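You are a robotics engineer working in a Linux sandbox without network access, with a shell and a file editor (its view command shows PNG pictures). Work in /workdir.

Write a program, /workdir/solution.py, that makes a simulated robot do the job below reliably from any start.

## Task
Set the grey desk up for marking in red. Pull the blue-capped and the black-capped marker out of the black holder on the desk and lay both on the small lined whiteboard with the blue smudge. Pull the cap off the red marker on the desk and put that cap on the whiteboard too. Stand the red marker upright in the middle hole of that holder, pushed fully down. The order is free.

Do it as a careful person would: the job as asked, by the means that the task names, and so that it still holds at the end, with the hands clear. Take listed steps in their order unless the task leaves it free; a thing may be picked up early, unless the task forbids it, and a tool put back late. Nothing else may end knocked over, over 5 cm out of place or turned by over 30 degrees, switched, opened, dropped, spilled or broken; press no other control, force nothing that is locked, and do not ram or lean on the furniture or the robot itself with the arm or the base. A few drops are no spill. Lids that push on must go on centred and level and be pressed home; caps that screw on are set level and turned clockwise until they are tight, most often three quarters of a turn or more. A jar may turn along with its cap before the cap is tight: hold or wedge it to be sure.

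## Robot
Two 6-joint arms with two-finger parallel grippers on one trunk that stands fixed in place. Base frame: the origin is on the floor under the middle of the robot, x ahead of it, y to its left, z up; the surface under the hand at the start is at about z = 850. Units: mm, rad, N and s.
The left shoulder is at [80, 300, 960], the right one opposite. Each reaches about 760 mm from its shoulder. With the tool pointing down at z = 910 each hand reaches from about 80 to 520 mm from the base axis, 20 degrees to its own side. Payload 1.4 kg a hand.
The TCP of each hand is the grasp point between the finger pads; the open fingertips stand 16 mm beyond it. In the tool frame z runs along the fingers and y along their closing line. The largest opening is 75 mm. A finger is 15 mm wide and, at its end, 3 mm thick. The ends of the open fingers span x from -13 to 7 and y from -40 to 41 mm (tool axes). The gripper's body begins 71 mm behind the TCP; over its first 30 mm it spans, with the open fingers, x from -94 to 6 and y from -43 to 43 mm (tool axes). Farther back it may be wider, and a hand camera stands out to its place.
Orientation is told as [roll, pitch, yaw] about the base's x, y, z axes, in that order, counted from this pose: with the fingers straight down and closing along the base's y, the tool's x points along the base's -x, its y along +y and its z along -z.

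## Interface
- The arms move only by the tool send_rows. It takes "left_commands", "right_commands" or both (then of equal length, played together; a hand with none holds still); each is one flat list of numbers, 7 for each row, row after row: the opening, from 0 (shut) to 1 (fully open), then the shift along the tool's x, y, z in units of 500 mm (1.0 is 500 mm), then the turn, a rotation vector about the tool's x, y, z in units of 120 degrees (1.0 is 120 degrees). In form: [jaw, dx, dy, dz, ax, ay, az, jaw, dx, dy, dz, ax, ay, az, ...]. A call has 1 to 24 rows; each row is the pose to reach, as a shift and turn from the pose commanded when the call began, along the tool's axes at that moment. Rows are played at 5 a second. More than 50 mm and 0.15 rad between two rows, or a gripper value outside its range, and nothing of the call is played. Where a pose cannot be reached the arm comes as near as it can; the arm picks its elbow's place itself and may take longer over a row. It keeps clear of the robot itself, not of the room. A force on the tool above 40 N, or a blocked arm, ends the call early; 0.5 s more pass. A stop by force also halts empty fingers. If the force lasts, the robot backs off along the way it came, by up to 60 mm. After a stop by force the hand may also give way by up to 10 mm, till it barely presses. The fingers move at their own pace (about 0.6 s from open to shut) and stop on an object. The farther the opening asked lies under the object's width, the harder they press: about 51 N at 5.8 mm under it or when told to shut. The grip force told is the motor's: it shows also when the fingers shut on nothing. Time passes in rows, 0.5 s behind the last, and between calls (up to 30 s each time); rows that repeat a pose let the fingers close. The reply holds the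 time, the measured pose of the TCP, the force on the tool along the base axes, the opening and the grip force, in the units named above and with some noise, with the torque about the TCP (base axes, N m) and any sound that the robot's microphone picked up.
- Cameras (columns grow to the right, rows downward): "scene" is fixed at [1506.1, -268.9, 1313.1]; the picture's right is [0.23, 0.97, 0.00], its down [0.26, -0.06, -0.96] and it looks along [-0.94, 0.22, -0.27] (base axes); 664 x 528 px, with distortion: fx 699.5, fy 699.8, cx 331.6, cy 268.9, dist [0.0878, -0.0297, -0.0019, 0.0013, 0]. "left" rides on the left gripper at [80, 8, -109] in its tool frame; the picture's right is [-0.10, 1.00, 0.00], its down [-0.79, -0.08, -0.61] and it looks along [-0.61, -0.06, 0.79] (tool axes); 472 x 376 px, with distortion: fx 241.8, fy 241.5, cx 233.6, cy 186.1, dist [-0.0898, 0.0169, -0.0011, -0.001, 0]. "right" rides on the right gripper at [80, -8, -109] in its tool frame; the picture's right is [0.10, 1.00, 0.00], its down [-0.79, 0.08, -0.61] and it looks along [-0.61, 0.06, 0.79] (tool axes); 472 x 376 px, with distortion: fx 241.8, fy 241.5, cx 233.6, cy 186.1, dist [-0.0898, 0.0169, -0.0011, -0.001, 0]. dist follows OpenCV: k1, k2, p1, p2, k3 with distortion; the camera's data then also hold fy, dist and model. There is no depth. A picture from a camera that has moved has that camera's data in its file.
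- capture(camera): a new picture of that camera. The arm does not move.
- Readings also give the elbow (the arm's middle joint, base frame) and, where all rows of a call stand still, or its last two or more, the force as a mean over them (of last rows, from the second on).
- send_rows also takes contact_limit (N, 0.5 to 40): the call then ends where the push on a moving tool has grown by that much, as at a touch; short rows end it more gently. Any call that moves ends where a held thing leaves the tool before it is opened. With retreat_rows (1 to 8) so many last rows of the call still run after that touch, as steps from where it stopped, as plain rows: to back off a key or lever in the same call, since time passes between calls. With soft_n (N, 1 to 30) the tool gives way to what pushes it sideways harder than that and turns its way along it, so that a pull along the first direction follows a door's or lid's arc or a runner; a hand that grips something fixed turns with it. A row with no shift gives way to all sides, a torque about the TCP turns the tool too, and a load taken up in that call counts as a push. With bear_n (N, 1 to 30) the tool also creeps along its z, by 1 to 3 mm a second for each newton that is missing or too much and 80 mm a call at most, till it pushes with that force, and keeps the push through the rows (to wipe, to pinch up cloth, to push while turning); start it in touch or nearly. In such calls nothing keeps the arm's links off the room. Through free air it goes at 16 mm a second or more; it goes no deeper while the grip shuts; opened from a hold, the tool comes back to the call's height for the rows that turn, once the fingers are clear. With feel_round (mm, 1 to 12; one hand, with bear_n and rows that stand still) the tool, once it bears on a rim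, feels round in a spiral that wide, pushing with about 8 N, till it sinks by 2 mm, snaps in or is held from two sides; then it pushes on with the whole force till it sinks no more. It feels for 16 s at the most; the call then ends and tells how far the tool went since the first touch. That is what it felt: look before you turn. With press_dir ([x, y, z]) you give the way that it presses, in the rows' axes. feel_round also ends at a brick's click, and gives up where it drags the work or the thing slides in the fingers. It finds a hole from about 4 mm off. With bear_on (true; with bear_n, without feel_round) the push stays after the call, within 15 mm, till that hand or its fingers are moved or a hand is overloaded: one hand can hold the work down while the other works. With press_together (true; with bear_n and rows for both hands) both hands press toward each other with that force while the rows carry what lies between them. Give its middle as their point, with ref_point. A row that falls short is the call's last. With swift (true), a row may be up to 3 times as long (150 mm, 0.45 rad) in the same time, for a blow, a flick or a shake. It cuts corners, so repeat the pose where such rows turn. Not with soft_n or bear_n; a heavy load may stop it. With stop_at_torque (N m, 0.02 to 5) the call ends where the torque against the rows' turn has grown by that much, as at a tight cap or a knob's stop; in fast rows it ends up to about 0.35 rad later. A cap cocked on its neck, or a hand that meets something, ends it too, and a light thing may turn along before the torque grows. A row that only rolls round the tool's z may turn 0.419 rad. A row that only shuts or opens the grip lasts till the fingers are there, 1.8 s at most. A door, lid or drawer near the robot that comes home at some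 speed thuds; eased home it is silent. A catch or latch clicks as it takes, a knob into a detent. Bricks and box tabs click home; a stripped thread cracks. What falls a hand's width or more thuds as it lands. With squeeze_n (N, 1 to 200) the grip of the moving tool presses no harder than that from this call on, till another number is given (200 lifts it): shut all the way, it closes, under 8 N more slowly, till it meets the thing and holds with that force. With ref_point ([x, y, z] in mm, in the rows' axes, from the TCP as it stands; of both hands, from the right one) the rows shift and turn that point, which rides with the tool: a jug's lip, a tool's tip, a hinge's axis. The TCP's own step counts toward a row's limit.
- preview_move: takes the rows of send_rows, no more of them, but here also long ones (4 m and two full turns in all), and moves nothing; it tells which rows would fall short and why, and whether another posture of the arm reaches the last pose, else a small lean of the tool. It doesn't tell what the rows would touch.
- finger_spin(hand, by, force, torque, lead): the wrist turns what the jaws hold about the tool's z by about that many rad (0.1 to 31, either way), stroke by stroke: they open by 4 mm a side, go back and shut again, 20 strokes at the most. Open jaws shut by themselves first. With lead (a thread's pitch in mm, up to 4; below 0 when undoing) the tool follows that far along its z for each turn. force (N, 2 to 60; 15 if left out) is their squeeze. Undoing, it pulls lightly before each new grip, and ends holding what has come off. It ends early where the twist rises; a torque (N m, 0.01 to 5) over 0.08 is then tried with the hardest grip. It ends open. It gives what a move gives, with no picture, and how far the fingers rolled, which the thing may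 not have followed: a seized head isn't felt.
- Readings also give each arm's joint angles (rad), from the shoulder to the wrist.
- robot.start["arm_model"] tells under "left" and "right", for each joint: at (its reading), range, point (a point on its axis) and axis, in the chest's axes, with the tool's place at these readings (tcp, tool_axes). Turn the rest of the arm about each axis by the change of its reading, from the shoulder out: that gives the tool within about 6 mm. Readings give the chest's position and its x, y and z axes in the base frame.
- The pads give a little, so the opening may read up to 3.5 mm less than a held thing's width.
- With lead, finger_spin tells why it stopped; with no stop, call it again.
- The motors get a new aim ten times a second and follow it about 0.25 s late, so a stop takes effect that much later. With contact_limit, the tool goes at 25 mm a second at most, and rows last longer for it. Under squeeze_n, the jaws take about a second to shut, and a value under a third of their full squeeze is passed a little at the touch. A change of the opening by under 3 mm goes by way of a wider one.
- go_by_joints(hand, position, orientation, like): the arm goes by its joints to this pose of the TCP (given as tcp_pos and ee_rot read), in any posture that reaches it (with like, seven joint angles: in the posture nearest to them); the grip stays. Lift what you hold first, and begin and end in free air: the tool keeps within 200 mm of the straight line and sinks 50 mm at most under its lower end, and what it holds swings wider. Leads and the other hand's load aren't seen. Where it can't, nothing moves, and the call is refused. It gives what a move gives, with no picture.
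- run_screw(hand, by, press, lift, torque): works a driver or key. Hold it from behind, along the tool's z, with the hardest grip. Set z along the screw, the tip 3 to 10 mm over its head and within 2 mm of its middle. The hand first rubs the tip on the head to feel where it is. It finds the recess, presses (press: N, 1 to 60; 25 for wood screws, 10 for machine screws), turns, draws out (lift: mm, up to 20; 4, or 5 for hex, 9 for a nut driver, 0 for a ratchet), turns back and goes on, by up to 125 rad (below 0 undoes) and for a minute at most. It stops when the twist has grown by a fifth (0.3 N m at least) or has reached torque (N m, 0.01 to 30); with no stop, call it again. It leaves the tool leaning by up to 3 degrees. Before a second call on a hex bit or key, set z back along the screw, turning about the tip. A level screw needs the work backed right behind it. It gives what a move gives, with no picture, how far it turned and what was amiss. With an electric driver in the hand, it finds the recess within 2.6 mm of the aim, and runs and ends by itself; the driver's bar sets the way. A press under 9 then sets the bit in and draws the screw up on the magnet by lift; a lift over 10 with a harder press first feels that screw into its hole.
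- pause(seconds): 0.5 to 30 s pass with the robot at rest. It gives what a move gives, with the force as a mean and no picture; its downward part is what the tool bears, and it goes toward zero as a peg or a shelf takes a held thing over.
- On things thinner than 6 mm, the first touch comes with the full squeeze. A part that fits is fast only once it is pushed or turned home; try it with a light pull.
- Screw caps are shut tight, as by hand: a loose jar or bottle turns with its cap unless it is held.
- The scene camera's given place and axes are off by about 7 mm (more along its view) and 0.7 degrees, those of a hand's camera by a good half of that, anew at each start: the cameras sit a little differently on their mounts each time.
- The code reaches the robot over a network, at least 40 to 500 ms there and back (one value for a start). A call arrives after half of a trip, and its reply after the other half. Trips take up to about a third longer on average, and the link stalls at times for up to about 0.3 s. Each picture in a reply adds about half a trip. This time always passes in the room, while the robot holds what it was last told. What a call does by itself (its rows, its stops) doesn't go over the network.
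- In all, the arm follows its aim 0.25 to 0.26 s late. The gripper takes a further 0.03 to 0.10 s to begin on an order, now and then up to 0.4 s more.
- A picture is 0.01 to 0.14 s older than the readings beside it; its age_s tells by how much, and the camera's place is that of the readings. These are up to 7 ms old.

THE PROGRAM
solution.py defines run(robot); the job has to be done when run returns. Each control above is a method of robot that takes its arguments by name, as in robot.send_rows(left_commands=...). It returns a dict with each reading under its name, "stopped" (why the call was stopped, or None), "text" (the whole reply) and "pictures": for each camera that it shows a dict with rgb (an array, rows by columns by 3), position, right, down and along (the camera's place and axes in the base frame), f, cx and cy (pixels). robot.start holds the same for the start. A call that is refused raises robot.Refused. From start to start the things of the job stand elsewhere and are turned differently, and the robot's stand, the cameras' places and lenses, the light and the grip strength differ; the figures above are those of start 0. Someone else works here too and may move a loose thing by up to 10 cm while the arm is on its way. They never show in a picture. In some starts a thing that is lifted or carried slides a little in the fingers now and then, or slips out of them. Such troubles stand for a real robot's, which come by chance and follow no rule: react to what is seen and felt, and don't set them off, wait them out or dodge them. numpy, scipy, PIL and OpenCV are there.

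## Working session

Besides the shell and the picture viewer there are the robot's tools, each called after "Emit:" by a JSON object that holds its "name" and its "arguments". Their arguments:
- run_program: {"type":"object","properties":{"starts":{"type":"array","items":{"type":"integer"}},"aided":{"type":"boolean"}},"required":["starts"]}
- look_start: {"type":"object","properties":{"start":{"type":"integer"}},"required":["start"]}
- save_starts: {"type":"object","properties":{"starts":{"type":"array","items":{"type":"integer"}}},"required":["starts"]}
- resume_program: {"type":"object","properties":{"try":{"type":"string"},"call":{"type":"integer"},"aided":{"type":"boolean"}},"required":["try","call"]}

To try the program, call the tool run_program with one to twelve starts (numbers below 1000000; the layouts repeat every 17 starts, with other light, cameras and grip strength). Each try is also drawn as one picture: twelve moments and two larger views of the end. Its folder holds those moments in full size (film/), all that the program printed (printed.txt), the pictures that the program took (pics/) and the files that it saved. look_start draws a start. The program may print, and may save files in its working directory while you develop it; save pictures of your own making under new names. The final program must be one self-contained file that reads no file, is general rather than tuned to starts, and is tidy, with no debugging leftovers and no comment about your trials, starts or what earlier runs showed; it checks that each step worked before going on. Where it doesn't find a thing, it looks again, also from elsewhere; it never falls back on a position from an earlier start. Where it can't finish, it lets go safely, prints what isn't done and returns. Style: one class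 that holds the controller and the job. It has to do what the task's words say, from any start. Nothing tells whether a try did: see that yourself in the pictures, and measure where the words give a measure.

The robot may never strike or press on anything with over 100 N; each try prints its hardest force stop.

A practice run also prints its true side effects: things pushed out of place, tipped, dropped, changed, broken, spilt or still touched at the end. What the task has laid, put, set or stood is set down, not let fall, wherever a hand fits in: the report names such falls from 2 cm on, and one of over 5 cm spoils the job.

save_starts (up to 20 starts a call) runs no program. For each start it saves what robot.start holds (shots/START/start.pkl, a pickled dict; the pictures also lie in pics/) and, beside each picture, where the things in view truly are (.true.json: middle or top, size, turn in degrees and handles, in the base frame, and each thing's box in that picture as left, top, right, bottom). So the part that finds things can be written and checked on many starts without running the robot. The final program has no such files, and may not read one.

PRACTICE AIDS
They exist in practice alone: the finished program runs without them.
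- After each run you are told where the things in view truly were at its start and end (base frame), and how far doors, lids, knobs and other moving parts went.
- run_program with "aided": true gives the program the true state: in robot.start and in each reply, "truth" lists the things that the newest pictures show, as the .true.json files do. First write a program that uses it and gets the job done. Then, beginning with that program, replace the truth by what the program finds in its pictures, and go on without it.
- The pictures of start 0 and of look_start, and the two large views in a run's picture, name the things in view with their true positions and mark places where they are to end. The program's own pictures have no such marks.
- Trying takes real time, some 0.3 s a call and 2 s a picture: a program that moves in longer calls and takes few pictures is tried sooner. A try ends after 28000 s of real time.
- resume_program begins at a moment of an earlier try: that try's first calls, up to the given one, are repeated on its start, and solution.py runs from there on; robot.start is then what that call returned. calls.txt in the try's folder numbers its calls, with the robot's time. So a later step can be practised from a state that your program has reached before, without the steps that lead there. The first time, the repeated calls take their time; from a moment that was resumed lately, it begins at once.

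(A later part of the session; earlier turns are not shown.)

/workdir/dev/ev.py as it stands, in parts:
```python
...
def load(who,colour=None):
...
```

View /workdir/runs/024_start25512/film.png

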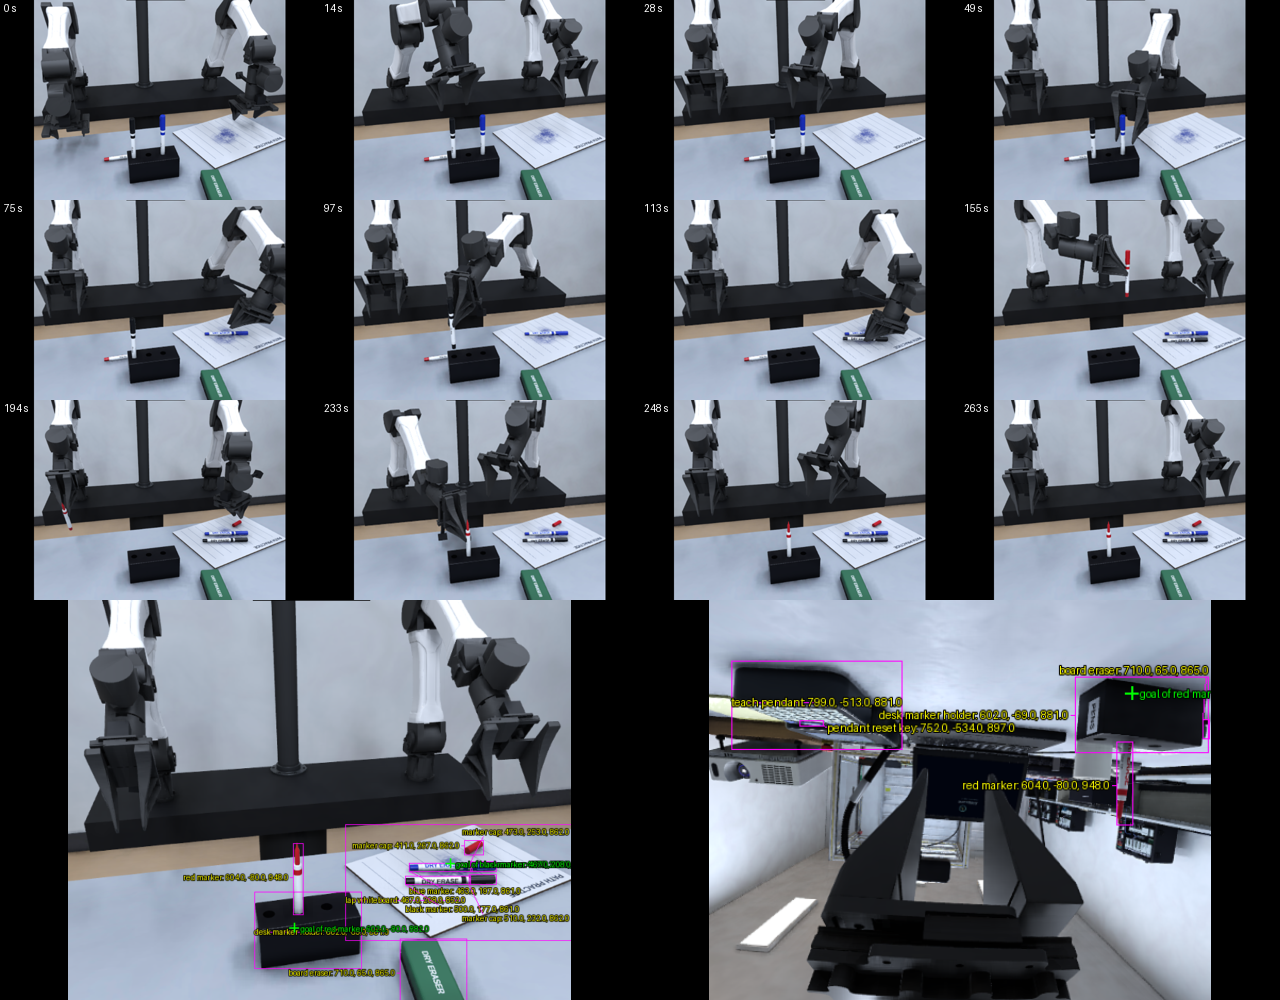

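```bash
cd /workdir && f=$(ls shots/*/pics/*scene*.true.json shots/*/*scene*.true.json 2>/dev/null | head -1); echo $f; python3 - "$f" <<'E'
import json,sys
d=json.load(open(sys.argv[1]))
it=d if isinstance(d,list) else d.get('things',d)
for t in (it if isinstance(it,list) else it.items()):
    s=json.dumps(t)
    if 'marker' in s: print(s[:400])
E
echo; cat runs/024_start25512/printed.txt | tail -30; for d in runs/024_*; do echo $d $(md5sum < $d/solution.py) $(tail -1 $d/printed.txt); done
```

```text
shots/0/pics/000_scene.true.json
{"name": "blue marker", "centre": [600.0, -43.0, 948.0], "size": [11.0, 11.0, 132.0], "yaw": -90.0, "tilt": 0, "foot_top_z": [882.0, 1014.0], "box": [342, 311, 350, 359]}
{"name": "black marker", "centre": [600.0, -120.0, 948.0], "size": [11.0, 11.0, 132.0], "yaw": -50.0, "tilt": 0, "foot_top_z": [882.0, 1014.0], "box": [290, 315, 299, 364]}
{"name": "red marker", "centre": [519.0, -134.0, 856.0], "size": [11.0, 11.0, 132.0], "yaw": 0.0, "tilt": 89, "foot_top_z": [848.0, 864.0], "box": [234, 372, 281, 384]}
{"name": "desk marker holder second hole", "top": [600.0, -81.0, 882.0], "size": [14.0, 14.0], "yaw": -90.0}
{"name": "marker cap", "centre": [519.0, -78.0, 857.0], "size": [13.0, 13.0, 40.0], "yaw": 0.0, "tilt": 89, "foot_top_z": [847.0, 866.0]}
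{"name": "marker cap", "centre": [600.0, -120.0, 1004.0], "size": [13.0, 13.0, 40.0], "yaw": -50.0, "tilt": 0, "foot_top_z": [984.0, 1024.0], "box": [288, 286, 299, 316]}
{"name": "desk marker holder", "centre": [600.0, -70.0, 881.0], "size": [132.0, 60.0, 62.0], "yaw": -90.0, "tilt": 0, "foot_top_z": [850.0, 912.0], "box": [281, 347, 378, 411]}
{"name": "marker cap", "centre": [600.0, -43.0, 1004.0], "size": [13.0, 13.0, 40.0], "yaw": -90.0, "tilt": 0, "foot_top_z": [984.0, 1024.0], "box": [340, 282, 351, 311]}

The desk is set up.
runs/024_start20001 0839fb6c878dcb68e716ce9ed6365b79 - The desk is set up.
runs/024_start20502 0839fb6c878dcb68e716ce9ed6365b79 - The desk is set up.
runs/024_start21003 0839fb6c878dcb68e716ce9ed6365b79 - The desk is set up.
runs/024_start21504 0839fb6c878dcb68e716ce9ed6365b79 - The desk is set up.
runs/024_start22005 0839fb6c878dcb68e716ce9ed6365b79 - The desk is set up.
runs/024_start22506 0839fb6c878dcb68e716ce9ed6365b79 - The desk is set up.
runs/024_start23007 0839fb6c878dcb68e716ce9ed6365b79 - The desk is set up.
runs/024_start23508 0839fb6c878dcb68e716ce9ed6365b79 - The desk is set up.
runs/024_start24009 0839fb6c878dcb68e716ce9ed6365b79 - The desk is set up.
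runs/024_start24510 0839fb6c878dcb68e716ce9ed6365b79 - The desk is set up.
runs/024_start25011 0839fb6c878dcb68e716ce9ed6365b79 - The desk is set up.
runs/024_start25512 0839fb6c878dcb68e716ce9ed6365b79 - The desk is set up.
```

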